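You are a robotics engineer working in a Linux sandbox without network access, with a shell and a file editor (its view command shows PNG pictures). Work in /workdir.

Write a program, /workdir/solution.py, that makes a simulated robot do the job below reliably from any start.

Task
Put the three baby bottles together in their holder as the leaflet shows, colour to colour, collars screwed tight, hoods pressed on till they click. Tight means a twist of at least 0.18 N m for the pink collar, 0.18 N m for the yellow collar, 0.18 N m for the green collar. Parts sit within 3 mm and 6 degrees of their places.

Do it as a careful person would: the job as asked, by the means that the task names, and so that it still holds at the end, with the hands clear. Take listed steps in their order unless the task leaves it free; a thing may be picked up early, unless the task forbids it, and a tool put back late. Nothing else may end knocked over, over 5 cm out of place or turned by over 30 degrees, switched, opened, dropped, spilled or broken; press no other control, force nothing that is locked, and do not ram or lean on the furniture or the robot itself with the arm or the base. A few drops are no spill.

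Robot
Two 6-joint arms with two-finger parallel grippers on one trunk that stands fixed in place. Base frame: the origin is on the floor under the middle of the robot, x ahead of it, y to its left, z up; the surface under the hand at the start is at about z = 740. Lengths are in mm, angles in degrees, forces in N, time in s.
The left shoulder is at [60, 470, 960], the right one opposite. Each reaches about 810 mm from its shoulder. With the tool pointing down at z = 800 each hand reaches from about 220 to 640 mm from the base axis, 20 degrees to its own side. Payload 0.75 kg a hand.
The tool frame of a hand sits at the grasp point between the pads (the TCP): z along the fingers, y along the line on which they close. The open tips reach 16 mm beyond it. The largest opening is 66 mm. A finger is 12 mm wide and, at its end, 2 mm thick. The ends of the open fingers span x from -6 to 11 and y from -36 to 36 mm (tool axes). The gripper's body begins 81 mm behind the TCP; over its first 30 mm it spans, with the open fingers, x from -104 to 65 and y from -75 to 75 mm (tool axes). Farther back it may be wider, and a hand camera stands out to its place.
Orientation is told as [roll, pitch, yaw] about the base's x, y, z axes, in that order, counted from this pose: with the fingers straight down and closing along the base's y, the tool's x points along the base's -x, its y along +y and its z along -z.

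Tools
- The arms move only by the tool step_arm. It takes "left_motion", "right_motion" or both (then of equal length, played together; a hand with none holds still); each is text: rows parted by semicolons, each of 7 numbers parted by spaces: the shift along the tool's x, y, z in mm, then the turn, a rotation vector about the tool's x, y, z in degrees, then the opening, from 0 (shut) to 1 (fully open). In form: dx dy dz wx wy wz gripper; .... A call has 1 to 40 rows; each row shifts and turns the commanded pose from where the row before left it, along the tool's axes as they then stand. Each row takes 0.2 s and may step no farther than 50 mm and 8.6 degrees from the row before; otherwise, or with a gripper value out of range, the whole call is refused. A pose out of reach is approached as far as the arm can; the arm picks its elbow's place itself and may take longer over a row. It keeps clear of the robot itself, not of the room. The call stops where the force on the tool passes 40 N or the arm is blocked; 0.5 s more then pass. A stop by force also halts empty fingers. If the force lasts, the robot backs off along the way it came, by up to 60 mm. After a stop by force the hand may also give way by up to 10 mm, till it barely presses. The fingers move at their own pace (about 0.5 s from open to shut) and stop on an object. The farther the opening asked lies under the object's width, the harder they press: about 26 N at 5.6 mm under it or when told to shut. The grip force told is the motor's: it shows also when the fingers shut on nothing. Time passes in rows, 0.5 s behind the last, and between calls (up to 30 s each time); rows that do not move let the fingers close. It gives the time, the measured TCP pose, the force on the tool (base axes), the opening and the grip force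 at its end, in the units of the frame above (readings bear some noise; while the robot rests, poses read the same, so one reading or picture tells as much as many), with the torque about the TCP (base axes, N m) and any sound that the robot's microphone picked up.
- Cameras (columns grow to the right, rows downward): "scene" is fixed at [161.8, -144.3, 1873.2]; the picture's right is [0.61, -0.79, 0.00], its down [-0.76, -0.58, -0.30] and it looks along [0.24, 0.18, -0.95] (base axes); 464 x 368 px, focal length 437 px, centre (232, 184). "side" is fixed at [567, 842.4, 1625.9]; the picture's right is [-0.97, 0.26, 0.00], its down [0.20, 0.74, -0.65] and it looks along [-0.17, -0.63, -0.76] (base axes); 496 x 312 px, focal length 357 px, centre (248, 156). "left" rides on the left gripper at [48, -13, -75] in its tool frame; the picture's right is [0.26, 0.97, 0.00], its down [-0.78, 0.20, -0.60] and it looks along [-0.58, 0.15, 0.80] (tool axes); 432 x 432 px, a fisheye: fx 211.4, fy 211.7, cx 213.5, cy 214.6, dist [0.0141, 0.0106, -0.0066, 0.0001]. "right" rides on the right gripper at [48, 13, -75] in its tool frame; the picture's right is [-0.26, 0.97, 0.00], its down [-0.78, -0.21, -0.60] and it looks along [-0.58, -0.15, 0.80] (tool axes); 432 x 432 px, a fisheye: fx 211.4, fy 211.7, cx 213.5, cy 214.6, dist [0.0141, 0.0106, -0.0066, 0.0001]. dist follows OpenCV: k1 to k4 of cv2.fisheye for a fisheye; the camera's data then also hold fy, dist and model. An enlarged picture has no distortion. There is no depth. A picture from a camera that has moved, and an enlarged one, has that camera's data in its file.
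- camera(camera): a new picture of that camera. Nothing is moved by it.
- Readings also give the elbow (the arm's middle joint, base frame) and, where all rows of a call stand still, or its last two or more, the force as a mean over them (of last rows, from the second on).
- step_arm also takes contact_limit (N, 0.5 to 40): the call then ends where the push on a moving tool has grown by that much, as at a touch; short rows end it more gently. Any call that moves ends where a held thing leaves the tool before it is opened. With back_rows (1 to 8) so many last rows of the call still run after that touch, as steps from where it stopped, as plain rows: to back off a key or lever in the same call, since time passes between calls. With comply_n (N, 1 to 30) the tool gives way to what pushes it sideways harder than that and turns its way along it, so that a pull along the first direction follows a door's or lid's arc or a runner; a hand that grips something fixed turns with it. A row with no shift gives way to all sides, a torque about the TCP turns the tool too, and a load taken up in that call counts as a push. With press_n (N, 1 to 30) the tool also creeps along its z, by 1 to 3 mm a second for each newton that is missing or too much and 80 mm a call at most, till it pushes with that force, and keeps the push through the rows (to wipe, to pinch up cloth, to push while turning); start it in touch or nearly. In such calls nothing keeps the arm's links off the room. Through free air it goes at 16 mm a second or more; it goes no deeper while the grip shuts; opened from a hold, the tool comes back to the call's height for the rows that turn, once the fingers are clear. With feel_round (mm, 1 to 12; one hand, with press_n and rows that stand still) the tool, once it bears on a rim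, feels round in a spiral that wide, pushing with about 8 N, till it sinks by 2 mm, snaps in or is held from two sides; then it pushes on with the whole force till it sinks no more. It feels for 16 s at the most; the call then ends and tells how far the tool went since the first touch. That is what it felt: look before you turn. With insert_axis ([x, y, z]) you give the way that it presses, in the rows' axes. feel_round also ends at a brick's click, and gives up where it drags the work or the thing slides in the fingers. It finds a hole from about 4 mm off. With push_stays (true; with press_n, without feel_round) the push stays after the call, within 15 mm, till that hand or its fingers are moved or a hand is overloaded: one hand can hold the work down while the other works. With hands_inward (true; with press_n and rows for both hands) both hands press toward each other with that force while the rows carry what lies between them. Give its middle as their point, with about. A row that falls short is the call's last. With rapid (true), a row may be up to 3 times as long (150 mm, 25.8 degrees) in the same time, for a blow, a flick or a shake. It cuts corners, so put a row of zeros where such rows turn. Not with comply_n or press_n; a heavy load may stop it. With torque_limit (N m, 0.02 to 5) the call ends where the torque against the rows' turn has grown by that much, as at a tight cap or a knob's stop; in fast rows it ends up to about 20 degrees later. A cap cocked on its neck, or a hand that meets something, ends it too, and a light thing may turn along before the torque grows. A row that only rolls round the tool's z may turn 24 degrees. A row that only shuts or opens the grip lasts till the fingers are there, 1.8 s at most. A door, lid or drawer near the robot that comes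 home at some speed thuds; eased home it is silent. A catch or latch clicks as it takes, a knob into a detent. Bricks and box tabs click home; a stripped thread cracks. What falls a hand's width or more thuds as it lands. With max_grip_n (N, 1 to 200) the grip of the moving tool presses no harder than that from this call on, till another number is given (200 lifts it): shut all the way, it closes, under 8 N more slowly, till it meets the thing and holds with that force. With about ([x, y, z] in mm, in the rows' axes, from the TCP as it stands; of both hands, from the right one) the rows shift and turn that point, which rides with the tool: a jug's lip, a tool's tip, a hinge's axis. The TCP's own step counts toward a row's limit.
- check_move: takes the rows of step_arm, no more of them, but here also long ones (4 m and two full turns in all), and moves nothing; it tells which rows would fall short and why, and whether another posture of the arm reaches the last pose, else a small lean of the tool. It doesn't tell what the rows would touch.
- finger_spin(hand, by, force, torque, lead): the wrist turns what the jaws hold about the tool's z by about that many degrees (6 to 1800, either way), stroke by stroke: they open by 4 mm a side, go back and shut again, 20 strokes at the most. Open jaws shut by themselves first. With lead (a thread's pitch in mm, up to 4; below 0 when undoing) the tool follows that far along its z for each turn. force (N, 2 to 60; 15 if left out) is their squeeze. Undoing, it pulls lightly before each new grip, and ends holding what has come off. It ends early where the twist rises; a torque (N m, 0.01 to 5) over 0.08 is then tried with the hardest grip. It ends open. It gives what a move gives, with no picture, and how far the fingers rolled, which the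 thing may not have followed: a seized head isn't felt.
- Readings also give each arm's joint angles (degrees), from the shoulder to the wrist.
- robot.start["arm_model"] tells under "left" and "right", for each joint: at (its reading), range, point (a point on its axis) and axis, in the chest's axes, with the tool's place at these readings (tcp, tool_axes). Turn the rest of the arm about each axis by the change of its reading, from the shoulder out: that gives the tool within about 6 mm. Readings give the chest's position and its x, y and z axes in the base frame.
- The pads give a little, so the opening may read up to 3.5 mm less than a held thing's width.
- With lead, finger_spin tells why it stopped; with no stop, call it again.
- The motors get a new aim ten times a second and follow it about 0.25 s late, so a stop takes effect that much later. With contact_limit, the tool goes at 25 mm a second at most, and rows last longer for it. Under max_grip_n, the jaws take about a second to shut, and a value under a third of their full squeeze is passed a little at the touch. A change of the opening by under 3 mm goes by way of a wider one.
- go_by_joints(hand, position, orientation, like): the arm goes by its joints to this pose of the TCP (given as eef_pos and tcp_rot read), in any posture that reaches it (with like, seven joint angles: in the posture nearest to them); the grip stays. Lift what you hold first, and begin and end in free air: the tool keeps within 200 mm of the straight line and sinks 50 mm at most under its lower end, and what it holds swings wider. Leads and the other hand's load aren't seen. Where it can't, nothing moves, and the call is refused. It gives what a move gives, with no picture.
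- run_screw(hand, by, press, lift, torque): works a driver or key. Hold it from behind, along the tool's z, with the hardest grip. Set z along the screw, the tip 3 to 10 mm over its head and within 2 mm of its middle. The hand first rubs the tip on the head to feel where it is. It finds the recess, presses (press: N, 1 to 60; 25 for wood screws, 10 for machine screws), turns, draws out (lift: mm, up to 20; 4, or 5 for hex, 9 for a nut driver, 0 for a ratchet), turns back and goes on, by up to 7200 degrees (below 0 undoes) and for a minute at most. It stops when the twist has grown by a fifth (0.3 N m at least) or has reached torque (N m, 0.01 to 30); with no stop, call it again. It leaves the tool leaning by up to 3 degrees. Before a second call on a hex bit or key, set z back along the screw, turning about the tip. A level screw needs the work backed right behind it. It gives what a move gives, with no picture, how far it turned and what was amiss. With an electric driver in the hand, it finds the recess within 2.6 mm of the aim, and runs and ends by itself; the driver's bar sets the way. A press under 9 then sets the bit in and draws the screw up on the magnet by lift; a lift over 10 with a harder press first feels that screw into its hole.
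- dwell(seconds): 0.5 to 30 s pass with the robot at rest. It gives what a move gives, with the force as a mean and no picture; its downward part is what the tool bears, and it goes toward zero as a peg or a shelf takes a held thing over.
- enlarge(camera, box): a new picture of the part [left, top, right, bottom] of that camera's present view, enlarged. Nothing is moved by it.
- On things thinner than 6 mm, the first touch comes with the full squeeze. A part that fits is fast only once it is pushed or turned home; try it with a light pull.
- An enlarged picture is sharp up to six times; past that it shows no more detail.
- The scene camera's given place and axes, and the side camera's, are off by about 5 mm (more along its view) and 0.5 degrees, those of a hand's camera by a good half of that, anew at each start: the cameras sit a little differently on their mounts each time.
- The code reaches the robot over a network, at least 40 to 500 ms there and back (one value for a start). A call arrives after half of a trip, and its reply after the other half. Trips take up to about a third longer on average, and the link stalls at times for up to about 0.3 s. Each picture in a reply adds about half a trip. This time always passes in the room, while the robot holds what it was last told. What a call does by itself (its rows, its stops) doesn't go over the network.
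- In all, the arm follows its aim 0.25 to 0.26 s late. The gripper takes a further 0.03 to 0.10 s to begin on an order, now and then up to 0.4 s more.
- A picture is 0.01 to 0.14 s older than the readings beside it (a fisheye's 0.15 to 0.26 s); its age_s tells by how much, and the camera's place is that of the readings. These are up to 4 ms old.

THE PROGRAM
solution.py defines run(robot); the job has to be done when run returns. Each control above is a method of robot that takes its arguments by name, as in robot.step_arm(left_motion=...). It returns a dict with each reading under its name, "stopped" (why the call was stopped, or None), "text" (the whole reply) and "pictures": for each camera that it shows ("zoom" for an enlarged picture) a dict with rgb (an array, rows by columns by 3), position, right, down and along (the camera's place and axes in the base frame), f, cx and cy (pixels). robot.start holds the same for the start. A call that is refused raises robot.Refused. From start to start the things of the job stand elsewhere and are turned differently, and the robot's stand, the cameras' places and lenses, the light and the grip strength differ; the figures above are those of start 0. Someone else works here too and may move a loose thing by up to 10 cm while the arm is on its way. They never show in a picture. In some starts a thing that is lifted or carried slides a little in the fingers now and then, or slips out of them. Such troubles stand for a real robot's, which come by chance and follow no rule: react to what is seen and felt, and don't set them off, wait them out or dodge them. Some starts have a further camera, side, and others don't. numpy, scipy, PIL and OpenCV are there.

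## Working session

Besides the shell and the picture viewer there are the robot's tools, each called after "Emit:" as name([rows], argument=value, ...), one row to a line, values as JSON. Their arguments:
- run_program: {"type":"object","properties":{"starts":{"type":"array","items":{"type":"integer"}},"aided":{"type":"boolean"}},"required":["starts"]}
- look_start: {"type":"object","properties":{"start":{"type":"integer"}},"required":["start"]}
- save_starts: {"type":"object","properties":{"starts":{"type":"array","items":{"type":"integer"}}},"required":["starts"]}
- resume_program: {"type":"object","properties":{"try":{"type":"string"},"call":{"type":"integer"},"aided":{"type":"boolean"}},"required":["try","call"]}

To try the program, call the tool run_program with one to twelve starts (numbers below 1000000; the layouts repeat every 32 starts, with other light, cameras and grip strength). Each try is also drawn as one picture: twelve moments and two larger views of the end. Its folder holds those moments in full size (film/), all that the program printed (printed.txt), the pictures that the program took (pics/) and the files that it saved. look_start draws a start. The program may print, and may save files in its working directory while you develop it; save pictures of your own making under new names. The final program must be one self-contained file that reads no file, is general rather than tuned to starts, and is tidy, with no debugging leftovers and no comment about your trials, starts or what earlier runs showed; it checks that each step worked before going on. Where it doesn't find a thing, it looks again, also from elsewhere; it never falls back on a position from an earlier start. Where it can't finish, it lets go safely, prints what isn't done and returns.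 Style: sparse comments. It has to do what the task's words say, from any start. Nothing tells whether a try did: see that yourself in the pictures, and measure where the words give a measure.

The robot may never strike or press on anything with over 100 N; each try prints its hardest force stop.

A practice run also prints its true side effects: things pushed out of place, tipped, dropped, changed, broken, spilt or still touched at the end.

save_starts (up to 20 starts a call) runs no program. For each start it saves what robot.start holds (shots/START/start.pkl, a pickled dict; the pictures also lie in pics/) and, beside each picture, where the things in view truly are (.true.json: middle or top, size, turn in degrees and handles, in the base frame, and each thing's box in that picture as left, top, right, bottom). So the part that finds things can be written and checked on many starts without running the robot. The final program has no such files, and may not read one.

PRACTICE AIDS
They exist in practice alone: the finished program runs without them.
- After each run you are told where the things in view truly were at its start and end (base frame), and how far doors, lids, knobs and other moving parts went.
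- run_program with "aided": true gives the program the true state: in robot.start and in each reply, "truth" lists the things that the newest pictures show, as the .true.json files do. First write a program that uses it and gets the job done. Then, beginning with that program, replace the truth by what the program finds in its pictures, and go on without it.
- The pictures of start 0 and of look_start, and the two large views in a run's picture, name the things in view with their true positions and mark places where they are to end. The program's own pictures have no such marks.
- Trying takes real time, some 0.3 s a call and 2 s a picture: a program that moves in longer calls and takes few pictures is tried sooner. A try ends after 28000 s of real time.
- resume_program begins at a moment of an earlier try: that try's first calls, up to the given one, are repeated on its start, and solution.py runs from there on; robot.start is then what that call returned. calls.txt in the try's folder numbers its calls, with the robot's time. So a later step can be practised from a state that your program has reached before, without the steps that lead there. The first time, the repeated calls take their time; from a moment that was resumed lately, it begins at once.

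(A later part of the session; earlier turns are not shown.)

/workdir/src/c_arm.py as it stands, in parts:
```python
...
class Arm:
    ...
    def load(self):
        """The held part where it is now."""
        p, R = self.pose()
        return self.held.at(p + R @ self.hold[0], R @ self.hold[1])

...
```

Emit:
run_program(starts=[16,17,18,19,20,21,22,23,24,25,26,27], aided=false)

```text
start 16: the program ran to its end; ended at 1206 s after 544 calls; force stops 0; side effects: none; picture: runs/030_start16/film.png
truly, at the start (base frame, mm): bottle holder middle [513.0, 201.0, 759.0], turned -92.0 degrees; pink-banded feeding bottle middle [336.0, 440.0, 792.0], turned -180.0 degrees; vent tube middle [473.0, 554.0, 774.0], turned 34.0 degrees; teat middle [367.0, 246.0, 759.0], turned 142.0 degrees; yellow-banded feeding bottle middle [574.0, 641.0, 792.0], turned -160.0 degrees; vent tube middle [398.0, 686.0, 774.0], turned -81.0 degrees; teat middle [639.0, -214.0, 759.0], turned -121.0 degrees; green-banded feeding bottle middle [397.0, 339.0, 792.0], turned -133.0 degrees; vent tube middle [625.0, 173.0, 774.0], turned -53.0 degrees; teat middle [391.0, -169.0, 759.0], turned -161.0 degrees; pink collar middle [409.0, -23.0, 752.0], turned 96.0 degrees; pink hood middle [634.0, 75.0, 764.0], turned 77.0 degrees; yellow collar middle [656.0, 281.0, 752.0], turned -108.0 degrees; yellow hood middle [366.0, 139.0, 764.0], turned -24.0 degrees; green collar middle [426.0, -293.0, 752.0], turned -80.0 degrees; green hood middle [479.0, -175.0, 764.0], turned -52.0 degrees
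truly, at the end (base frame, mm): bottle holder middle [514.0, 200.0, 759.0], turned -91.0 degrees; pink-banded feeding bottle middle [515.0, 288.0, 804.0], turned 136.0 degrees; vent tube middle [514.0, 288.0, 834.0], turned -22.0 degrees; teat middle [514.0, 287.0, 883.0], turned 134.0 degrees; yellow-banded feeding bottle middle [513.0, 200.0, 804.0], turned 132.0 degrees; vent tube middle [513.0, 200.0, 834.0], turned -163.0 degrees; teat middle [513.0, 113.0, 883.0], turned -80.0 degrees; green-banded feeding bottle middle [513.0, 113.0, 804.0], turned -166.0 degrees; vent tube middle [513.0, 113.0, 834.0], turned -83.0 degrees; pink collar middle [515.0, 288.0, 857.0], turned -65.0 degrees; pink hood middle [515.0, 288.0, 887.0], turned 41.0 degrees; yellow collar middle [513.0, 200.0, 857.0], turned 67.0 degrees; yellow hood middle [513.0, 200.0, 887.0], turned -11.0 degrees; green collar middle [513.0, 113.0, 857.0], turned -170.0 degrees; green hood middle [513.0, 113.0, 887.0], turned -4.0 degrees
Planning anew: the yellow collar has moved.
All three bottles are assembled.

start 17: the program ran to its end; ended at 1834 s after 906 calls; force stops 0; side effects: none; picture: runs/030_start17/film.png
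truly, at the start (base frame, mm): bottle holder middle [468.0, 120.0, 759.0], turned -162.0 degrees; pink-banded feeding bottle middle [497.0, 293.0, 792.0], turned -23.0 degrees; vent tube middle [346.0, 433.0, 774.0], turned -164.0 degrees; teat middle [324.0, -74.0, 759.0], turned 119.0 degrees; yellow-banded feeding bottle middle [374.0, 616.0, 792.0], turned 54.0 degrees; vent tube middle [491.0, 408.0, 780.0], turned 37.0 degrees; teat middle [553.0, -132.0, 759.0], turned -94.0 degrees; green-banded feeding bottle middle [308.0, 316.0, 792.0], turned -8.0 degrees; vent tube middle [589.0, 424.0, 774.0], turned 118.0 degrees; teat middle [480.0, -146.0, 759.0], turned 56.0 degrees; pink collar middle [393.0, -236.0, 752.0], turned 173.0 degrees; pink hood middle [684.0, -148.0, 764.0], turned -162.0 degrees; yellow collar middle [327.0, -351.0, 752.0], turned -171.0 degrees; yellow hood middle [502.0, -269.0, 764.0], turned -77.0 degrees; green collar middle [451.0, -28.0, 752.0], turned -47.0 degrees; green hood middle [530.0, -58.0, 764.0], turned -178.0 degrees
truly, at the end (base frame, mm): bottle holder middle [467.0, 120.0, 759.0], turned -162.0 degrees; pink-banded feeding bottle middle [551.0, 147.0, 804.0], turned -51.0 degrees; vent tube middle [384.0, 93.0, 834.0], turned 148.0 degrees; teat middle [552.0, 147.0, 883.0], turned 127.0 degrees; yellow-banded feeding bottle middle [467.0, 120.0, 804.0], turned -46.0 degrees; vent tube middle [466.0, 119.0, 834.0], turned 44.0 degrees; teat middle [384.0, 92.0, 883.0], turned -94.0 degrees; green-banded feeding bottle middle [383.0, 92.0, 804.0], turned -31.0 degrees; vent tube middle [552.0, 147.0, 834.0], turned 79.0 degrees; teat middle [466.0, 120.0, 883.0], turned 94.0 degrees; pink collar middle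 [551.0, 147.0, 857.0], turned 26.0 degrees; pink hood middle [551.0, 147.0, 887.0], turned 23.0 degrees; yellow collar middle [467.0, 120.0, 857.0], turned 72.0 degrees; yellow hood middle [467.0, 120.0, 887.0], turned 4.0 degrees; green collar middle [383.0, 92.0, 857.0], turned 91.0 degrees; green hood middle [383.0, 92.0, 887.0], turned -157.0 degrees
Trying again: the vent isn't where it was.
Trying again: found no vent.
Trying again: the vent isn't where it was.
Trying again: the vent isn't where it was.
Trying again: the vent isn't where it was.
All three bottles are assembled.

start 18: the program ran to its end; ended at 1565 s after 828 calls; force stops 3, the hardest at 40 N; side effects: none; picture: runs/030_start18/film.png
truly, at the start (base frame, mm): bottle holder middle [591.0, 138.0, 759.0], turned -83.0 degrees; pink-banded feeding bottle middle [441.0, 408.0, 792.0], turned 83.0 degrees; vent tube middle [311.0, 358.0, 774.0], turned -179.0 degrees; teat middle [436.0, 73.0, 759.0], turned 103.0 degrees; yellow-banded feeding bottle middle [457.0, 506.0, 792.0], turned 95.0 degrees; vent tube middle [483.0, 295.0, 774.0], turned -1.0 degrees; teat middle [526.0, -137.0, 759.0], turned 127.0 degrees; green-banded feeding bottle middle [660.0, 480.0, 792.0], turned 159.0 degrees; vent tube middle [348.0, 239.0, 774.0], turned -6.0 degrees; teat middle [536.0, -211.0, 759.0], turned 72.0 degrees; pink collar middle [626.0, -330.0, 752.0], turned 178.0 degrees; pink hood middle [338.0, 69.0, 764.0], turned -154.0 degrees; yellow collar middle [457.0, 164.0, 752.0], turned 118.0 degrees; yellow hood middle [414.0, -213.0, 764.0], turned 174.0 degrees; green collar middle [625.0, -179.0, 752.0], turned -75.0 degrees; green hood middle [387.0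, -13.0, 764.0], turned 10.0 degrees
truly, at the end (base frame, mm): bottle holder middle [589.0, 139.0, 759.0], turned -84.0 degrees; pink-banded feeding bottle middle [580.0, 225.0, 804.0], turned 61.0 degrees; vent tube middle [600.0, 51.0, 834.0], turned -81.0 degrees; teat middle [579.0, 225.0, 883.0], turned 115.0 degrees; yellow-banded feeding bottle middle [590.0, 138.0, 804.0], turned 52.0 degrees; vent tube middle [591.0, 138.0, 834.0], turned -17.0 degrees; teat middle [600.0, 51.0, 883.0], turned -120.0 degrees; green-banded feeding bottle middle [600.0, 51.0, 804.0], turned 112.0 degrees; vent tube middle [579.0, 225.0, 834.0], turned 31.0 degrees; teat middle [591.0, 138.0, 883.0], turned 148.0 degrees; pink collar middle [580.0, 225.0, 857.0], turned 100.0 degrees; pink hood middle [580.0, 225.0, 887.0], turned -118.0 degrees; yellow collar middle [590.0, 138.0, 857.0], turned -73.0 degrees; yellow hood middle [590.0, 138.0, 887.0], turned -104.0 degrees; green collar middle [600.0, 51.0, 857.0], turned 131.0 degrees; green hood middle [600.0, 51.0, 887.0], turned 45.0 degrees
Planning anew: the teat has moved.
Trying again: the grip on the green collar is wrong.
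All three bottles are assembled.

start 19: the program ran to its end; ended at 968 s after 447 calls; force stops 0; side effects: none; picture: runs/030_start19/film.png
truly, at the start (base frame, mm): bottle holder middle [491.0, 318.0, 759.0], turned -92.0 degrees; pink-banded feeding bottle middle [619.0, 766.0, 792.0], turned -52.0 degrees; vent tube middle [312.0, 478.0, 774.0], turned -6.0 degrees; teat middle [509.0, -193.0, 759.0], turned 175.0 degrees; yellow-banded feeding bottle middle [479.0, 630.0, 792.0], turned -63.0 degrees; vent tube middle [599.0, 397.0, 774.0], turned 169.0 degrees; teat middle [488.0, -29.0, 759.0], turned -112.0 degrees; green-banded feeding bottle middle [359.0, 637.0, 792.0], turned 63.0 degrees; vent tube middle [687.0, 627.0, 774.0], turned -93.0 degrees; teat middle [654.0, 114.0, 759.0], turned 30.0 degrees; pink collar middle [547.0, 71.0, 752.0], turned 169.0 degrees; pink hood middle [360.0, 0.0, 764.0], turned 52.0 degrees; yellow collar middle [617.0, 279.0, 752.0], turned 42.0 degrees; yellow hood middle [370.0, 138.0, 764.0], turned 84.0 degrees; green collar middle [567.0, -81.0, 752.0], turned 91.0 degrees; green hood middle [358.0, 339.0, 764.0], turned 123.0 degrees
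truly, at the end (base frame, mm): bottle holder middle [491.0, 318.0, 759.0], turned -92.0 degrees; pink-banded feeding bottle middle [495.0, 406.0, 804.0], turned -104.0 degrees; vent tube middle [486.0, 230.0, 834.0], turned -54.0 degrees; teat middle [490.0, 318.0, 883.0], turned -166.0 degrees; yellow-banded feeding bottle middle [490.0, 318.0, 804.0], turned -90.0 degrees; vent tube middle [490.0, 318.0, 834.0], turned 153.0 degrees; teat middle [495.0, 406.0, 883.0], turned -95.0 degrees; green-banded feeding bottle middle [486.0, 230.0, 804.0], turned -6.0 degrees; vent tube middle [495.0, 406.0, 834.0], turned -133.0 degrees; teat middle [487.0, 230.0, 883.0], turned 43.0 degrees; pink collar middle [495.0, 406.0, 857.0], turned -11.0 degrees; pink hood middle [495.0, 406.0, 887.0], turned 76.0 degrees; yellow collar middle [490.0, 318.0, 857.0], turned -173.0 degrees; yellow hood middle [490.0, 318.0, 887.0], turned 109.0 degrees; green collar middle [486.0, 230.0, 857.0], turned -59.0 degrees; green hood middle [486.0, 230.0, 887.0], turned 120.0 degrees
All three bottles are assembled.

start 20: the program ran to its end; ended at 986 s after 491 calls; force stops 0; side effects: none; picture: runs/030_start20/film.png
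truly, at the start (base frame, mm): bottle holder middle [426.0, 307.0, 759.0], turned 178.0 degrees; pink-banded feeding bottle middle [308.0, 523.0, 792.0], turned 82.0 degrees; vent tube middle [347.0, 711.0, 774.0], turned 65.0 degrees; teat middle [264.0, 211.0, 759.0], turned -24.0 degrees; yellow-banded feeding bottle middle [222.0, 426.0, 792.0], turned 176.0 degrees; vent tube middle [431.0, 143.0, 774.0], turned -108.0 degrees; teat middle [573.0, -214.0, 759.0], turned -105.0 degrees; green-banded feeding bottle middle [616.0, 560.0, 792.0], turned 80.0 degrees; vent tube middle [368.0, 408.0, 774.0], turned 99.0 degrees; teat middle [269.0, -61.0, 759.0], turned 173.0 degrees; pink collar middle [392.0, -50.0, 752.0], turned 137.0 degrees; pink hood middle [487.0, -95.0, 764.0], turned 44.0 degrees; yellow collar middle [341.0, 189.0, 752.0], turned 156.0 degrees; yellow hood middle [459.0, 56.0, 764.0], turned -53.0 degrees; green collar middle [386.0, -196.0, 752.0], turned -96.0 degrees; green hood middle [299.0, 89.0, 764.0], turned 102.0 degrees
truly, at the end (base frame, mm): bottle holder middle [425.0, 308.0, 759.0], turned 178.0 degrees; pink-banded feeding bottle middle [514.0, 305.0, 804.0], turned 41.0 degrees; vent tube middle [424.0, 308.0, 834.0], turned -31.0 degrees; teat middle [425.0, 308.0, 883.0], turned -27.0 degrees; yellow-banded feeding bottle middle [424.0, 308.0, 804.0], turned 143.0 degrees; vent tube middle [514.0, 304.0, 834.0], turned -94.0 degrees; teat middle [513.0, 304.0, 883.0], turned -20.0 degrees; green-banded feeding bottle middle [338.0, 310.0, 804.0], turned 20.0 degrees; vent tube middle [337.0, 310.0, 834.0], turned 62.0 degrees; teat middle [338.0, 309.0, 883.0], turned -162.0 degrees; pink collar middle [514.0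, 305.0, 857.0], turned -37.0 degrees; pink hood middle [514.0, 305.0, 887.0], turned 139.0 degrees; yellow collar middle [424.0, 308.0, 857.0], turned -33.0 degrees; yellow hood middle [424.0, 308.0, 887.0], turned -28.0 degrees; green collar middle [338.0, 310.0, 857.0], turned 108.0 degrees; green hood middle [338.0, 310.0, 887.0], turned 139.0 degrees
Planning anew: the bottle has moved.
All three bottles are assembled.

start 21: the program ran to its end; ended at 1152 s after 563 calls; force stops 0; side effects: none; picture: runs/030_start21/film.png
truly, at the start (base frame, mm): bottle holder middle [458.0, 105.0, 759.0], turned -90.0 degrees; pink-banded feeding bottle middle [576.0, 198.0, 792.0], turned -105.0 degrees; vent tube middle [377.0, 444.0, 774.0], turned 39.0 degrees; teat middle [421.0, -77.0, 759.0], turned 58.0 degrees; yellow-banded feeding bottle middle [290.0, 415.0, 792.0], turned -61.0 degrees; vent tube middle [372.0, 548.0, 774.0], turned -9.0 degrees; teat middle [424.0, -183.0, 759.0], turned 52.0 degrees; green-banded feeding bottle middle [322.0, 244.0, 792.0], turned 137.0 degrees; vent tube middle [623.0, 414.0, 774.0], turned -110.0 degrees; teat middle [496.0, -143.0, 759.0], turned 8.0 degrees; pink collar middle [281.0, -301.0, 752.0], turned -91.0 degrees; pink hood middle [470.0, -262.0, 764.0], turned 27.0 degrees; yellow collar middle [277.0, 118.0, 752.0], turned 33.0 degrees; yellow hood middle [653.0, -288.0, 764.0], turned 47.0 degrees; green collar middle [576.0, 66.0, 752.0], turned -93.0 degrees; green hood middle [310.0, -80.0, 764.0], turned 142.0 degrees
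truly, at the end (base frame, mm): bottle holder middle [457.0, 105.0, 759.0], turned -91.0 degrees; pink-banded feeding bottle middle [458.0, 194.0, 804.0], turned -145.0 degrees; vent tube middle [457.0, 105.0, 834.0], turned -5.0 degrees; teat middle [457.0, 105.0, 883.0], turned 105.0 degrees; yellow-banded feeding bottle middle [456.0, 105.0, 804.0], turned -97.0 degrees; vent tube middle [458.0, 194.0, 834.0], turned -122.0 degrees; teat middle [457.0, 194.0, 883.0], turned 45.0 degrees; green-banded feeding bottle middle [456.0, 17.0, 804.0], turned 125.0 degrees; vent tube middle [456.0, 17.0, 834.0], turned -159.0 degrees; teat middle [456.0, 17.0, 883.0], turned 7.0 degrees; pink collar middle [458.0, 194.0, 857.0], turned 77.0 degrees; pink hood middle [458.0, 194.0, 887.0], turned 111.0 degrees; yellow collar middle [456.0, 105.0, 857.0], turned -152.0 degrees; yellow hood middle [456.0, 105.0, 887.0], turned 108.0 degrees; green collar middle [456.0, 17.0, 857.0], turned 81.0 degrees; green hood middle [456.0, 17.0, 887.0], turned 166.0 degrees
All three bottles are assembled.

start 22: the program ran to its end; ended at 1388 s after 768 calls; force stops 0; side effects: none; picture: runs/030_start22/film.png
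truly, at the start (base frame, mm): bottle holder middle [569.0, 113.0, 759.0], turned -90.0 degrees; pink-banded feeding bottle middle [408.0, 591.0, 792.0], turned -7.0 degrees; vent tube middle [330.0, 326.0, 774.0], turned 107.0 degrees; teat middle [455.0, -222.0, 759.0], turned -76.0 degrees; yellow-banded feeding bottle middle [411.0, 329.0, 792.0], turned 64.0 degrees; vent tube middle [650.0, 338.0, 774.0], turned 14.0 degrees; teat middle [419.0, 127.0, 759.0], turned 46.0 degrees; green-banded feeding bottle middle [297.0, 111.0, 792.0], turned -94.0 degrees; vent tube middle [340.0, 216.0, 774.0], turned -149.0 degrees; teat middle [327.0, -216.0, 759.0], turned -1.0 degrees; pink collar middle [487.0, -301.0, 752.0], turned 91.0 degrees; pink hood middle [366.0, -1.0, 764.0], turned -44.0 degrees; yellow collar middle [434.0, -82.0, 752.0], turned 87.0 degrees; yellow hood middle [563.0, -103.0, 764.0], turned -134.0 degrees; green collar middle [319.0, -119.0, 752.0], turned -46.0 degrees; green hood middle [668.0, -218.0, 764.0], turned 17.0 degrees
truly, at the end (base frame, mm): bottle holder middle [569.0, 113.0, 759.0], turned -90.0 degrees; pink-banded feeding bottle middle [569.0, 200.0, 804.0], turned -61.0 degrees; vent tube middle [568.0, 200.0, 834.0], turned 89.0 degrees; yellow-banded feeding bottle middle [568.0, 113.0, 804.0], turned 49.0 degrees; vent tube middle [569.0, 25.0, 834.0], turned 73.0 degrees; teat middle [569.0, 201.0, 883.0], turned 64.0 degrees; green-banded feeding bottle middle [569.0, 26.0, 804.0], turned -36.0 degrees; vent tube middle [568.0, 113.0, 834.0], turned -140.0 degrees; teat middle [569.0, 26.0, 883.0], turned 39.0 degrees; pink collar middle [569.0, 200.0, 857.0], turned 7.0 degrees; pink hood middle [569.0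, 200.0, 887.0], turned -8.0 degrees; yellow collar middle [568.0, 113.0, 857.0], turned -65.0 degrees; yellow hood middle [568.0, 113.0, 887.0], turned -97.0 degrees; green collar middle [569.0, 26.0, 857.0], turned 157.0 degrees; green hood middle [569.0, 26.0, 887.0], turned 58.0 degrees
Trying again: the teat doesn't sit right.
All three bottles are assembled.

start 23: the program ran to its end; ended at 1099 s after 528 calls; force stops 0; side effects: none; picture: runs/030_start23/film.png
truly, at the start (base frame, mm): bottle holder middle [465.0, 171.0, 759.0], turned -91.0 degrees; pink-banded feeding bottle middle [388.0, 422.0, 792.0], turned 174.0 degrees; vent tube middle [458.0, 592.0, 774.0], turned -101.0 degrees; teat middle [372.0, 101.0, 759.0], turned 113.0 degrees; yellow-banded feeding bottle middle [318.0, 601.0, 792.0], turned -106.0 degrees; vent tube middle [577.0, 98.0, 774.0], turned -167.0 degrees; teat middle [438.0, -271.0, 759.0], turned 19.0 degrees; green-banded feeding bottle middle [275.0, 240.0, 792.0], turned -123.0 degrees; vent tube middle [368.0, 274.0, 774.0], turned 143.0 degrees; teat middle [335.0, -102.0, 759.0], turned 100.0 degrees; pink collar middle [276.0, 6.0, 752.0], turned 133.0 degrees; pink hood middle [527.0, -267.0, 764.0], turned 27.0 degrees; yellow collar middle [288.0, 157.0, 752.0], turned -1.0 degrees; yellow hood middle [716.0, -164.0, 764.0], turned 64.0 degrees; green collar middle [319.0, -335.0, 752.0], turned -123.0 degrees; green hood middle [561.0, -92.0, 764.0], turned -19.0 degrees
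truly, at the end (base frame, mm): bottle holder middle [465.0, 171.0, 759.0], turned -91.0 degrees; pink-banded feeding bottle middle [467.0, 258.0, 804.0], turned 170.0 degrees; vent tube middle [467.0, 259.0, 834.0], turned -153.0 degrees; teat middle [463.0, 170.0, 883.0], turned 115.0 degrees; yellow-banded feeding bottle middle [464.0, 170.0, 804.0], turned -174.0 degrees; vent tube middle [461.0, 83.0, 834.0], turned 157.0 degrees; teat middle [467.0, 259.0, 883.0], turned 25.0 degrees; green-banded feeding bottle middle [462.0, 83.0, 804.0], turned -135.0 degrees; vent tube middle [463.0, 171.0, 834.0], turned 137.0 degrees; teat middle [461.0, 83.0, 883.0], turned 105.0 degrees; pink collar middle [467.0, 258.0, 857.0], turned -23.0 degrees; pink hood middle [467.0, 258.0, 887.0], turned 100.0 degrees; yellow collar middle [464.0, 170.0, 857.0], turned -170.0 degrees; yellow hood middle [464.0, 170.0, 887.0], turned 40.0 degrees; green collar middle [462.0, 83.0, 857.0], turned 110.0 degrees; green hood middle [462.0, 83.0, 887.0], turned 29.0 degrees
All three bottles are assembled.

start 24: the program ran to its end; ended at 1069 s after 525 calls; force stops 0; side effects: none; picture: runs/030_start24/film.png
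truly, at the start (base frame, mm): bottle holder middle [469.0, 32.0, 759.0], turned -92.0 degrees; pink-banded feeding bottle middle [430.0, 243.0, 792.0], turned -68.0 degrees; vent tube middle [626.0, 324.0, 774.0], turned 158.0 degrees; teat middle [581.0, -31.0, 759.0], turned 170.0 degrees; yellow-banded feeding bottle middle [429.0, 426.0, 792.0], turned 134.0 degrees; vent tube middle [356.0, 382.0, 774.0], turned 0.0 degrees; teat middle [371.0, 90.0, 759.0], turned 3.0 degrees; green-banded feeding bottle middle [287.0, 177.0, 792.0], turned 18.0 degrees; vent tube middle [281.0, 312.0, 774.0], turned 111.0 degrees; teat middle [263.0, -225.0, 759.0], turned 53.0 degrees; pink collar middle [421.0, -185.0, 752.0], turned -94.0 degrees; pink hood middle [330.0, -104.0, 764.0], turned 105.0 degrees; yellow collar middle [576.0, -155.0, 752.0], turned -49.0 degrees; yellow hood middle [495.0, -288.0, 764.0], turned 141.0 degrees; green collar middle [328.0, -346.0, 752.0], turned -116.0 degrees; green hood middle [363.0, -2.0, 764.0], turned 18.0 degrees
truly, at the end (base frame, mm): bottle holder middle [468.0, 32.0, 759.0], turned -92.0 degrees; pink-banded feeding bottle middle [472.0, 120.0, 804.0], turned -93.0 degrees; vent tube middle [465.0, -56.0, 834.0], turned 140.0 degrees; teat middle [471.0, 119.0, 883.0], turned -142.0 degrees; yellow-banded feeding bottle middle [469.0, 32.0, 804.0], turned 82.0 degrees; vent tube middle [469.0, 33.0, 834.0], turned -41.0 degrees; teat middle [469.0, 33.0, 883.0], turned -14.0 degrees; green-banded feeding bottle middle [465.0, -56.0, 804.0], turned 58.0 degrees; vent tube middle [472.0, 119.0, 834.0], turned 96.0 degrees; teat middle [465.0, -56.0, 883.0], turned 8.0 degrees; pink collar middle [472.0, 120.0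, 857.0], turned 148.0 degrees; pink hood middle [472.0, 120.0, 887.0], turned 130.0 degrees; yellow collar middle [469.0, 32.0, 857.0], turned 131.0 degrees; yellow hood middle [469.0, 32.0, 887.0], turned 128.0 degrees; green collar middle [465.0, -56.0, 857.0], turned 160.0 degrees; green hood middle [465.0, -56.0, 887.0], turned 4.0 degrees
Trying again: the green collar has turned in the fingers.
All three bottles are assembled.

start 25: the program ran to its end; ended at 1117 s after 541 calls; force stops 0; side effects: none; picture: runs/030_start25/film.png
truly, at the start (base frame, mm): bottle holder middle [486.0, 92.0, 759.0], turned -89.0 degrees; pink-banded feeding bottle middle [311.0, 273.0, 792.0], turned -9.0 degrees; vent tube middle [506.0, 563.0, 774.0], turned -172.0 degrees; teat middle [357.0, -19.0, 759.0], turned 167.0 degrees; yellow-banded feeding bottle middle [380.0, 523.0, 792.0], turned 171.0 degrees; vent tube middle [659.0, 215.0, 774.0], turned 173.0 degrees; teat middle [380.0, -118.0, 759.0], turned -151.0 degrees; green-banded feeding bottle middle [454.0, 390.0, 792.0], turned -77.0 degrees; vent tube middle [370.0, 372.0, 774.0], turned -41.0 degrees; teat middle [607.0, -172.0, 759.0], turned -66.0 degrees; pink collar middle [454.0, -380.0, 752.0], turned 98.0 degrees; pink hood middle [524.0, -235.0, 764.0], turned -172.0 degrees; yellow collar middle [341.0, 84.0, 752.0], turned 110.0 degrees; yellow hood middle [690.0, -244.0, 764.0], turned -136.0 degrees; green collar middle [604.0, 95.0, 752.0], turned 174.0 degrees; green hood middle [396.0, -250.0, 764.0], turned 3.0 degrees
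truly, at the end (base frame, mm): bottle holder middle [485.0, 92.0, 759.0], turned -89.0 degrees; pink-banded feeding bottle middle [483.0, 179.0, 804.0], turned -19.0 degrees; vent tube middle [484.0, 92.0, 834.0], turned 119.0 degrees; teat middle [485.0, 92.0, 883.0], turned 167.0 degrees; yellow-banded feeding bottle middle [484.0, 92.0, 804.0], turned 100.0 degrees; vent tube middle [486.0, 5.0, 834.0], turned 92.0 degrees; teat middle [483.0, 179.0, 883.0], turned -113.0 degrees; green-banded feeding bottle middle [486.0, 5.0, 804.0], turned -146.0 degrees; vent tube middle [483.0, 179.0, 834.0], turned -75.0 degrees; teat middle [487.0, 5.0, 883.0], turned -91.0 degrees; pink collar middle [483.0, 179.0, 857.0], turned -14.0 degrees; pink hood middle [483.0, 179.0, 887.0], turned -111.0 degrees; yellow collar middle [484.0, 92.0, 857.0], turned -74.0 degrees; yellow hood middle [484.0, 92.0, 887.0], turned -78.0 degrees; green collar middle [486.0, 5.0, 857.0], turned -22.0 degrees; green hood middle [486.0, 5.0, 887.0], turned -89.0 degrees
All three bottles are assembled.

start 26: the program ran to its end; ended at 1150 s after 565 calls; force stops 0; side effects: none; picture: runs/030_start26/film.png
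truly, at the start (base frame, mm): bottle holder middle [505.0, 222.0, 759.0], turned -88.0 degrees; pink-banded feeding bottle middle [335.0, 521.0, 792.0], turned 36.0 degrees; vent tube middle [360.0, 385.0, 774.0], turned 148.0 degrees; teat middle [457.0, -93.0, 759.0], turned 11.0 degrees; yellow-banded feeding bottle middle [395.0, 662.0, 792.0], turned -130.0 degrees; vent tube middle [521.0, 653.0, 774.0], turned -114.0 degrees; teat middle [628.0, 179.0, 759.0], turned -23.0 degrees; green-banded feeding bottle middle [317.0, 285.0, 792.0], turned -17.0 degrees; vent tube middle [433.0, 408.0, 774.0], turned 176.0 degrees; teat middle [348.0, -234.0, 759.0], turned -49.0 degrees; pink collar middle [621.0, -113.0, 752.0], turned 101.0 degrees; pink hood middle [487.0, 24.0, 764.0], turned -164.0 degrees; yellow collar middle [354.0, 22.0, 752.0], turned 164.0 degrees; yellow hood middle [601.0, -225.0, 764.0], turned 40.0 degrees; green collar middle [612.0, -10.0, 752.0], turned 137.0 degrees; green hood middle [368.0, 175.0, 764.0], turned -76.0 degrees
truly, at the end (base frame, mm): bottle holder middle [505.0, 222.0, 759.0], turned -88.0 degrees; pink-banded feeding bottle middle [501.0, 309.0, 804.0], turned -51.0 degrees; vent tube middle [502.0, 309.0, 834.0], turned 85.0 degrees; teat middle [507.0, 133.0, 883.0], turned 45.0 degrees; yellow-banded feeding bottle middle [505.0, 222.0, 804.0], turned 162.0 degrees; vent tube middle [504.0, 222.0, 834.0], turned -168.0 degrees; teat middle [502.0, 309.0, 883.0], turned -101.0 degrees; green-banded feeding bottle middle [507.0, 134.0, 804.0], turned -21.0 degrees; vent tube middle [507.0, 134.0, 834.0], turned 150.0 degrees; teat middle [504.0, 222.0, 883.0], turned 6.0 degrees; pink collar middle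 [501.0, 309.0, 857.0], turned -91.0 degrees; pink hood middle [501.0, 309.0, 887.0], turned -140.0 degrees; yellow collar middle [505.0, 222.0, 857.0], turned -6.0 degrees; yellow hood middle [505.0, 222.0, 887.0], turned 88.0 degrees; green collar middle [507.0, 134.0, 857.0], turned 86.0 degrees; green hood middle [507.0, 134.0, 887.0], turned -63.0 degrees
All three bottles are assembled.

start 27: the program ran to its end; ended at 987 s after 468 calls; force stops 0; side effects: none; picture: runs/030_start27/film.png
truly, at the start (base frame, mm): bottle holder middle [302.0, 171.0, 759.0], turned -91.0 degrees; pink-banded feeding bottle middle [431.0, 300.0, 792.0], turned -3.0 degrees; vent tube middle [409.0, 402.0, 774.0], turned 1.0 degrees; teat middle [292.0, -105.0, 759.0], turned -138.0 degrees; yellow-banded feeding bottle middle [576.0, 599.0, 792.0], turned -149.0 degrees; vent tube middle [614.0, 221.0, 774.0], turned 9.0 degrees; teat middle [566.0, 91.0, 759.0], turned 13.0 degrees; green-banded feeding bottle middle [320.0, 467.0, 792.0], turned -131.0 degrees; vent tube middle [532.0, 236.0, 774.0], turned 171.0 degrees; teat middle [571.0, -256.0, 759.0], turned -62.0 degrees; pink collar middle [618.0, -3.0, 752.0], turned 134.0 degrees; pink hood middle [466.0, 73.0, 764.0], turned -140.0 degrees; yellow collar middle [307.0, -316.0, 752.0], turned -170.0 degrees; yellow hood middle [385.0, -37.0, 764.0], turned 75.0 degrees; green collar middle [511.0, -129.0, 752.0], turned -8.0 degrees; green hood middle [604.0, -133.0, 764.0], turned -94.0 degrees
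truly, at the end (base frame, mm): bottle holder middle [302.0, 171.0, 759.0], turned -91.0 degrees; pink-banded feeding bottle middle [304.0, 259.0, 804.0], turned -81.0 degrees; vent tube middle [303.0, 259.0, 834.0], turned -90.0 degrees; teat middle [303.0, 170.0, 883.0], turned -164.0 degrees; yellow-banded feeding bottle middle [302.0, 170.0, 804.0], turned 89.0 degrees; vent tube middle [300.0, 83.0, 834.0], turned -103.0 degrees; teat middle [303.0, 258.0, 883.0], turned -41.0 degrees; green-banded feeding bottle middle [300.0, 83.0, 804.0], turned 81.0 degrees; teat middle [301.0, 83.0, 883.0], turned -116.0 degrees; pink collar middle [304.0, 259.0, 857.0], turned 119.0 degrees; pink hood middle [304.0, 259.0, 887.0], turned -128.0 degrees; yellow collar middle [302.0, 170.0, 857.0], turned -11.0 degrees; yellow hood middle [302.0, 170.0, 887.0], turned 87.0 degrees; green collar middle [300.0, 83.0, 857.0], turned 99.0 degrees; green hood middle [300.0, 83.0, 887.0], turned -73.0 degrees
All three bottles are assembled.
```

```bash
cd /workdir; ls runs/030_start18 runs/030_start18/film; ls runs/030_start18/pics | wc -l; awk '{$1="";$2="";$3="";print}' runs/030_start18/calls.txt | sort | uniq -c | sort -rn | head; cat runs/030_start18/printed.txt; cmp solution.py src_030/final.txt && echo same
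```

```text
runs/030_start18:
calls.txt
film
film.png
pics
printed.txt
solution.py

runs/030_start18/film:
00_0s.png
01_60s.png
02_100s.png
03_170s.png
04_239s.png
05_368s.png
06_512s.png
07_756s.png
08_891s.png
09_1096s.png
10_1281s.png
11_1565s.png
328
    668    step_arm
    151    camera
      9    enlarge
Planning anew: the teat has moved.
Trying again: the grip on the green collar is wrong.
All three bottles are assembled.
same
```

View /workdir/runs/030_start17/film.png

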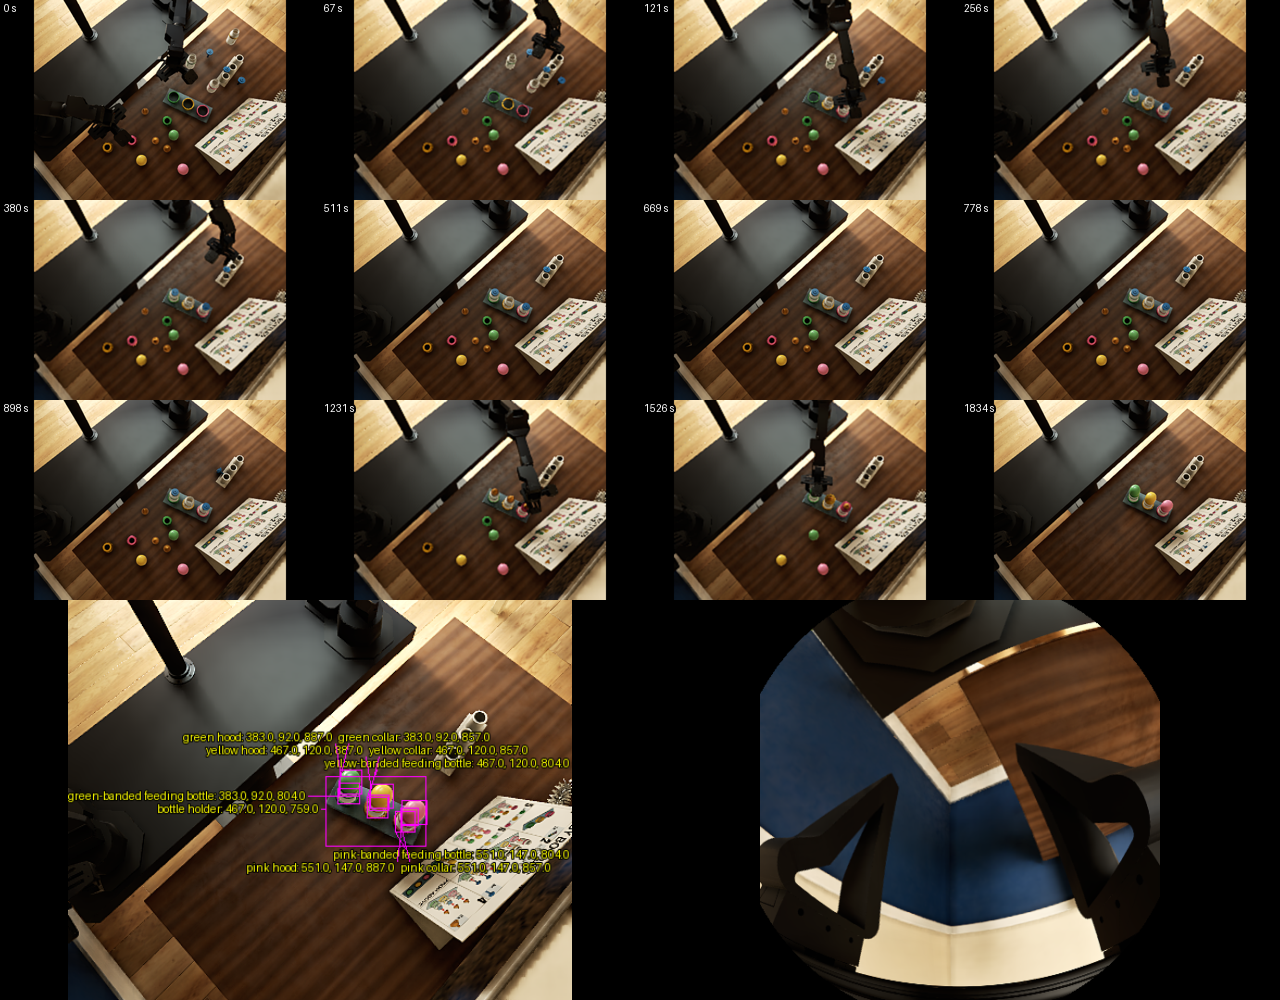

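View /workdir/runs/030_start18/film.png

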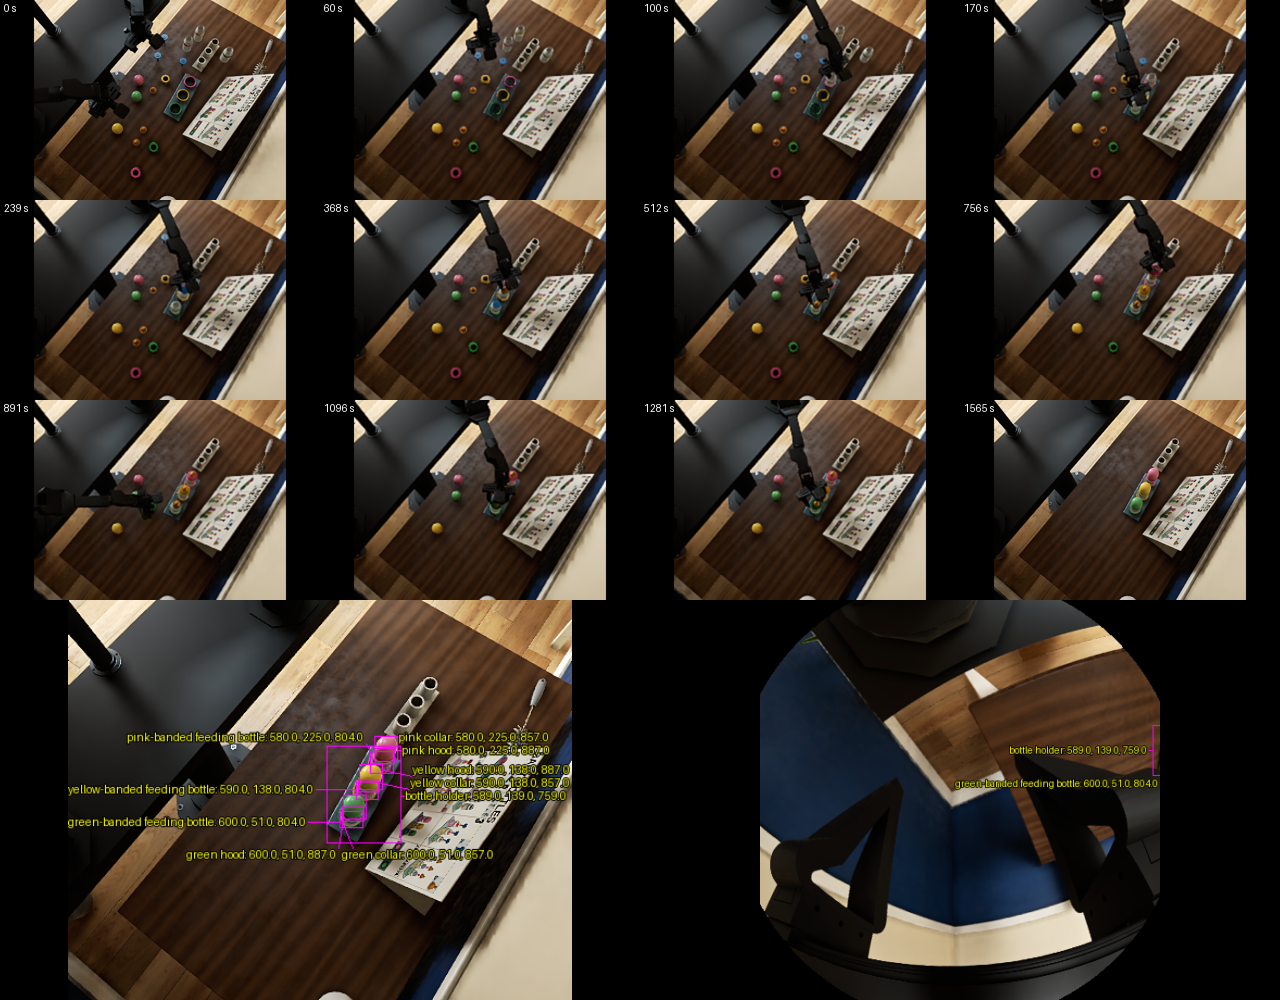

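```bash
cd /workdir; ls runs/030_start17/pics | grep png | tr '\n' ' ' | cut -c1-2500
```

```text
000_left.png 000_right.png 000_scene.png 000_side.png 006_scene.png 007_zoom.png 008_zoom.png 009_zoom.png 010_zoom.png 011_zoom.png 012_zoom.png 013_zoom.png 014_zoom.png 015_zoom.png 018_right.png 021_right.png 023_right.png 028_left.png 030_left.png 033_left.png 036_left.png 038_left.png 042_left.png 047_left.png 049_left.png 058_left.png 060_left.png 064_left.png 069_left.png 071_left.png 079_left.png 082_left.png 085_left.png 091_left.png 093_left.png 101_left.png 104_left.png 107_left.png 112_left.png 114_left.png 122_left.png 124_left.png 128_left.png 132_left.png 135_left.png 142_left.png 146_scene.png 147_zoom.png 148_zoom.png 149_zoom.png 150_zoom.png 151_zoom.png 152_zoom.png 153_zoom.png 154_zoom.png 155_zoom.png 157_right.png 160_right.png 162_right.png 166_left.png 168_left.png 170_left.png 173_left.png 175_scene.png 176_zoom.png 177_zoom.png 178_zoom.png 179_zoom.png 180_zoom.png 181_zoom.png 182_zoom.png 183_zoom.png 184_zoom.png 186_right.png 189_right.png 191_right.png 195_left.png 197_left.png 199_left.png 201_left.png 204_scene.png 205_zoom.png 206_zoom.png 207_zoom.png 208_zoom.png 209_zoom.png 210_zoom.png 211_zoom.png 212_zoom.png 213_zoom.png 215_right.png 217_right.png 220_right.png 224_left.png 226_left.png 229_left.png 231_left.png 233_left.png 238_scene.png 239_zoom.png 240_zoom.png 241_zoom.png 242_zoom.png 243_zoom.png 244_zoom.png 245_zoom.png 246_zoom.png 247_zoom.png 249_right.png 251_right.png 253_right.png 257_left.png 259_left.png 261_left.png 264_left.png 266_scene.png 267_zoom.png 268_zoom.png 269_zoom.png 270_zoom.png 271_zoom.png 272_zoom.png 273_zoom.png 274_zoom.png 275_zoom.png 277_right.png 279_right.png 281_right.png 285_left.png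 287_left.png 289_left.png 291_left.png 294_scene.png 295_zoom.png 296_zoom.png 297_zoom.png 298_zoom.png 299_zoom.png 300_zoom.png 301_zoom.png 302_zoom.png 303_zoom.png 305_right.png 307_right.png 309_right.png 314_left.png 316_left.png 318_left.png 320_left.png 324_scene.png 325_zoom.png 326_zoom.png 327_zoom.png 328_zoom.png 329_zoom.png 330_zoom.png 331_zoom.png 332_zoom.png 333_zoom.png 335_left.png 337_left.png 339_left.png 344_scene.png 345_zoom.png 346_zoom.png 347_zoom.png 348_zoom.png 349_zoom.png 350_zoom.png 351_zoom.png 352_zoom.png 353_zoom.png 355_right.png 357_right.png 359_right.png 363_left.png 365_left.png 367_left.png 369_left.png 371_left.png 375_scene.png 376_zoom.png 377_zoom.png 378_zoom.png 379_zoom.png 380_zoom.png 381_zoom.png 382_zoom.png 383_zoom.png 384_zoo
```

Emit:
save_starts(starts=[17,18,22])

```text
shots/17: start.pkl, pics/000_scene.true.json, pics/000_right.true.json, pics/000_left.true.json, pics/000_side.true.json
shots/18: start.pkl, pics/000_scene.true.json, pics/000_right.true.json, pics/000_left.true.json, pics/000_side.true.json
shots/22: start.pkl, pics/000_scene.true.json, pics/000_right.true.json, pics/000_left.true.json, pics/000_side.true.json
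```

```bash
cd /workdir; python3 - <<'E'
import json,cv2,numpy as np,glob
j=json.load(open('shots/17/pics/000_scene.true.json'))
for t in (j if isinstance(j,list) else j['things']):
    if 'vent' in t['name'] or 'rack' in t['name']: print(t)
fs=sorted(glob.glob('runs/030_start17/pics/*_left.png'))
print([f.split('/')[-1][:3] for f in fs if 370<int(f.split('/')[-1][:3])<480])
ims=[cv2.imread('runs/030_start17/pics/%03d_left.png'%n) for n in (142,233,335,337,339,371)]
ims=[(255*(i/255.)**0.7).astype(np.uint8) for i in ims]
cv2.imwrite('/tmp/m.png',np.vstack([np.hstack(ims[:3]),np.hstack(ims[3:])]))
E
```

```text
{'name': 'vent tube', 'centre': [346.0, 433.0, 774.0], 'size': [39.0, 39.0, 68.0], 'yaw': -164.0, 'tilt': 0, 'foot_top_z': [740.0, 808.0], 'box': [317, 90, 330, 106]}
{'name': 'vent tube', 'centre': [491.0, 408.0, 780.0], 'size': [39.0, 39.0, 68.0], 'yaw': 37.0, 'tilt': 14, 'foot_top_z': [742.0, 818.0], 'box': [348, 122, 362, 134]}
{'name': 'vent tube', 'centre': [589.0, 424.0, 774.0], 'size': [39.0, 39.0, 68.0], 'yaw': 118.0, 'tilt': 0, 'foot_top_z': [740.0, 808.0], 'box': [374, 142, 389, 156]}
['371', '393', '396', '398', '400', '420', '422', '425', '427', '448', '450', '453', '455', '457', '460']
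```

View /tmp/m.png

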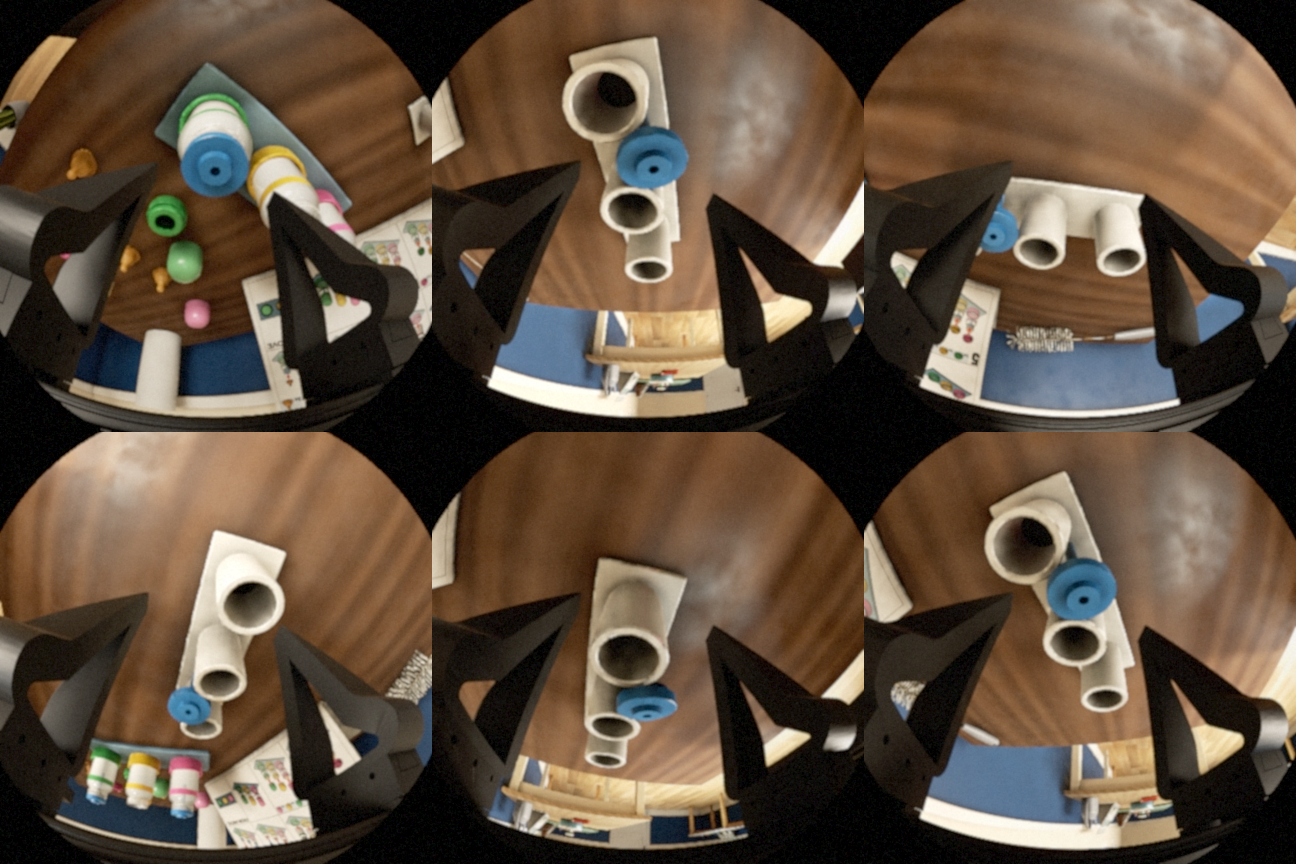

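```bash
cd /workdir; python3 - <<'E'
import json,cv2,numpy as np,glob
ims=[cv2.resize(cv2.imread('runs/030_start17/pics/%03d_left.png'%n),(324,324)) for n in (400,420,422,425,427,448,453,455)]
ims=[(255*(i/255.)**0.7).astype(np.uint8) for i in ims]
cv2.imwrite('/tmp/m.png',np.vstack([np.hstack(ims[:4]),np.hstack(ims[4:])]))
E
sed -n '424,433p;452,462p' runs/030_start17/calls.txt | tr '\n' ';'; grep -n "vent" runs/02[6-8]_start{42,74}/trace.txt 2>/dev/null | grep -E "found|TAKE|exam|TROUB" | cut -c1-170 | head -20
```

```text
424 845.1 s enlarge;425 845.2 s enlarge;426 845.3 s enlarge;427 845.4 s enlarge;428 845.5 s enlarge;429 845.6 s enlarge;430 845.7 s enlarge;431 851.7 s step_arm;432 851.8 s camera;433 858.9 s step_arm;452 898.7 s enlarge;453 898.8 s enlarge;454 898.9 s enlarge;455 899.0 s enlarge;456 899.1 s enlarge;457 905.5 s step_arm;458 905.6 s camera;459 913.2 s step_arm;460 913.3 s camera;461 918.1 s step_arm;462 918.1 s camera;runs/027_start74/trace.txt:8:[12] found vent [320.1 469.3 740. ] 0
runs/027_start74/trace.txt:10:[12] found vent [652.8 288.7 740. ] 0
runs/027_start74/trace.txt:12:[12] found vent [568.6 515.2 740. ] 0
runs/027_start74/trace.txt:80:[85] TAKE vent [647.3 288.5 739.4] 0 left tilt 30 way 312 cost 2.0
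runs/027_start74/trace.txt:84:[87] TROUBLE the vent isn't where it was
runs/027_start74/trace.txt:86:[100] found vent [675.5 411.9 745. ] 75
runs/027_start74/trace.txt:92:[104] examined vent 0.69 [668.9 380.  752.4] 75 -103 tub(670 384 721 y-8 t75)
runs/027_start74/trace.txt:93:[104] TAKE vent [315.  470.3 739.4] 0 left tilt 30 way 228 cost 2.8
runs/027_start74/trace.txt:109:[123] TAKE vent [676.  412.1 743.4] 75 left tilt 46 way 24 cost 15.1
runs/027_start74/trace.txt:129:[149] TAKE vent [560.7 512.9 749.8] 0 left tilt 12 way 288 cost 45.6
runs/028_start74/trace.txt:8:[12] found vent [320.1 469.  740. ] 0
runs/028_start74/trace.txt:10:[12] found vent [652.8 288.4 740. ] 0
runs/028_start74/trace.txt:12:[12] found vent [568.5 514.9 740. ] 0
runs/028_start74/trace.txt:77:[82] TAKE vent [316.1 468.7 739. ] 0 left tilt 30 way 228 cost 2.8
runs/028_start74/trace.txt:93:[101] TAKE vent [648.  287.7 739.5] 0 left tilt 30 way 348 cost 2.6
runs/028_start74/trace.txt:109:[120] TAKE vent [561.4 511.9 749.7] 0 left tilt 12 way 276 cost 6.7
```

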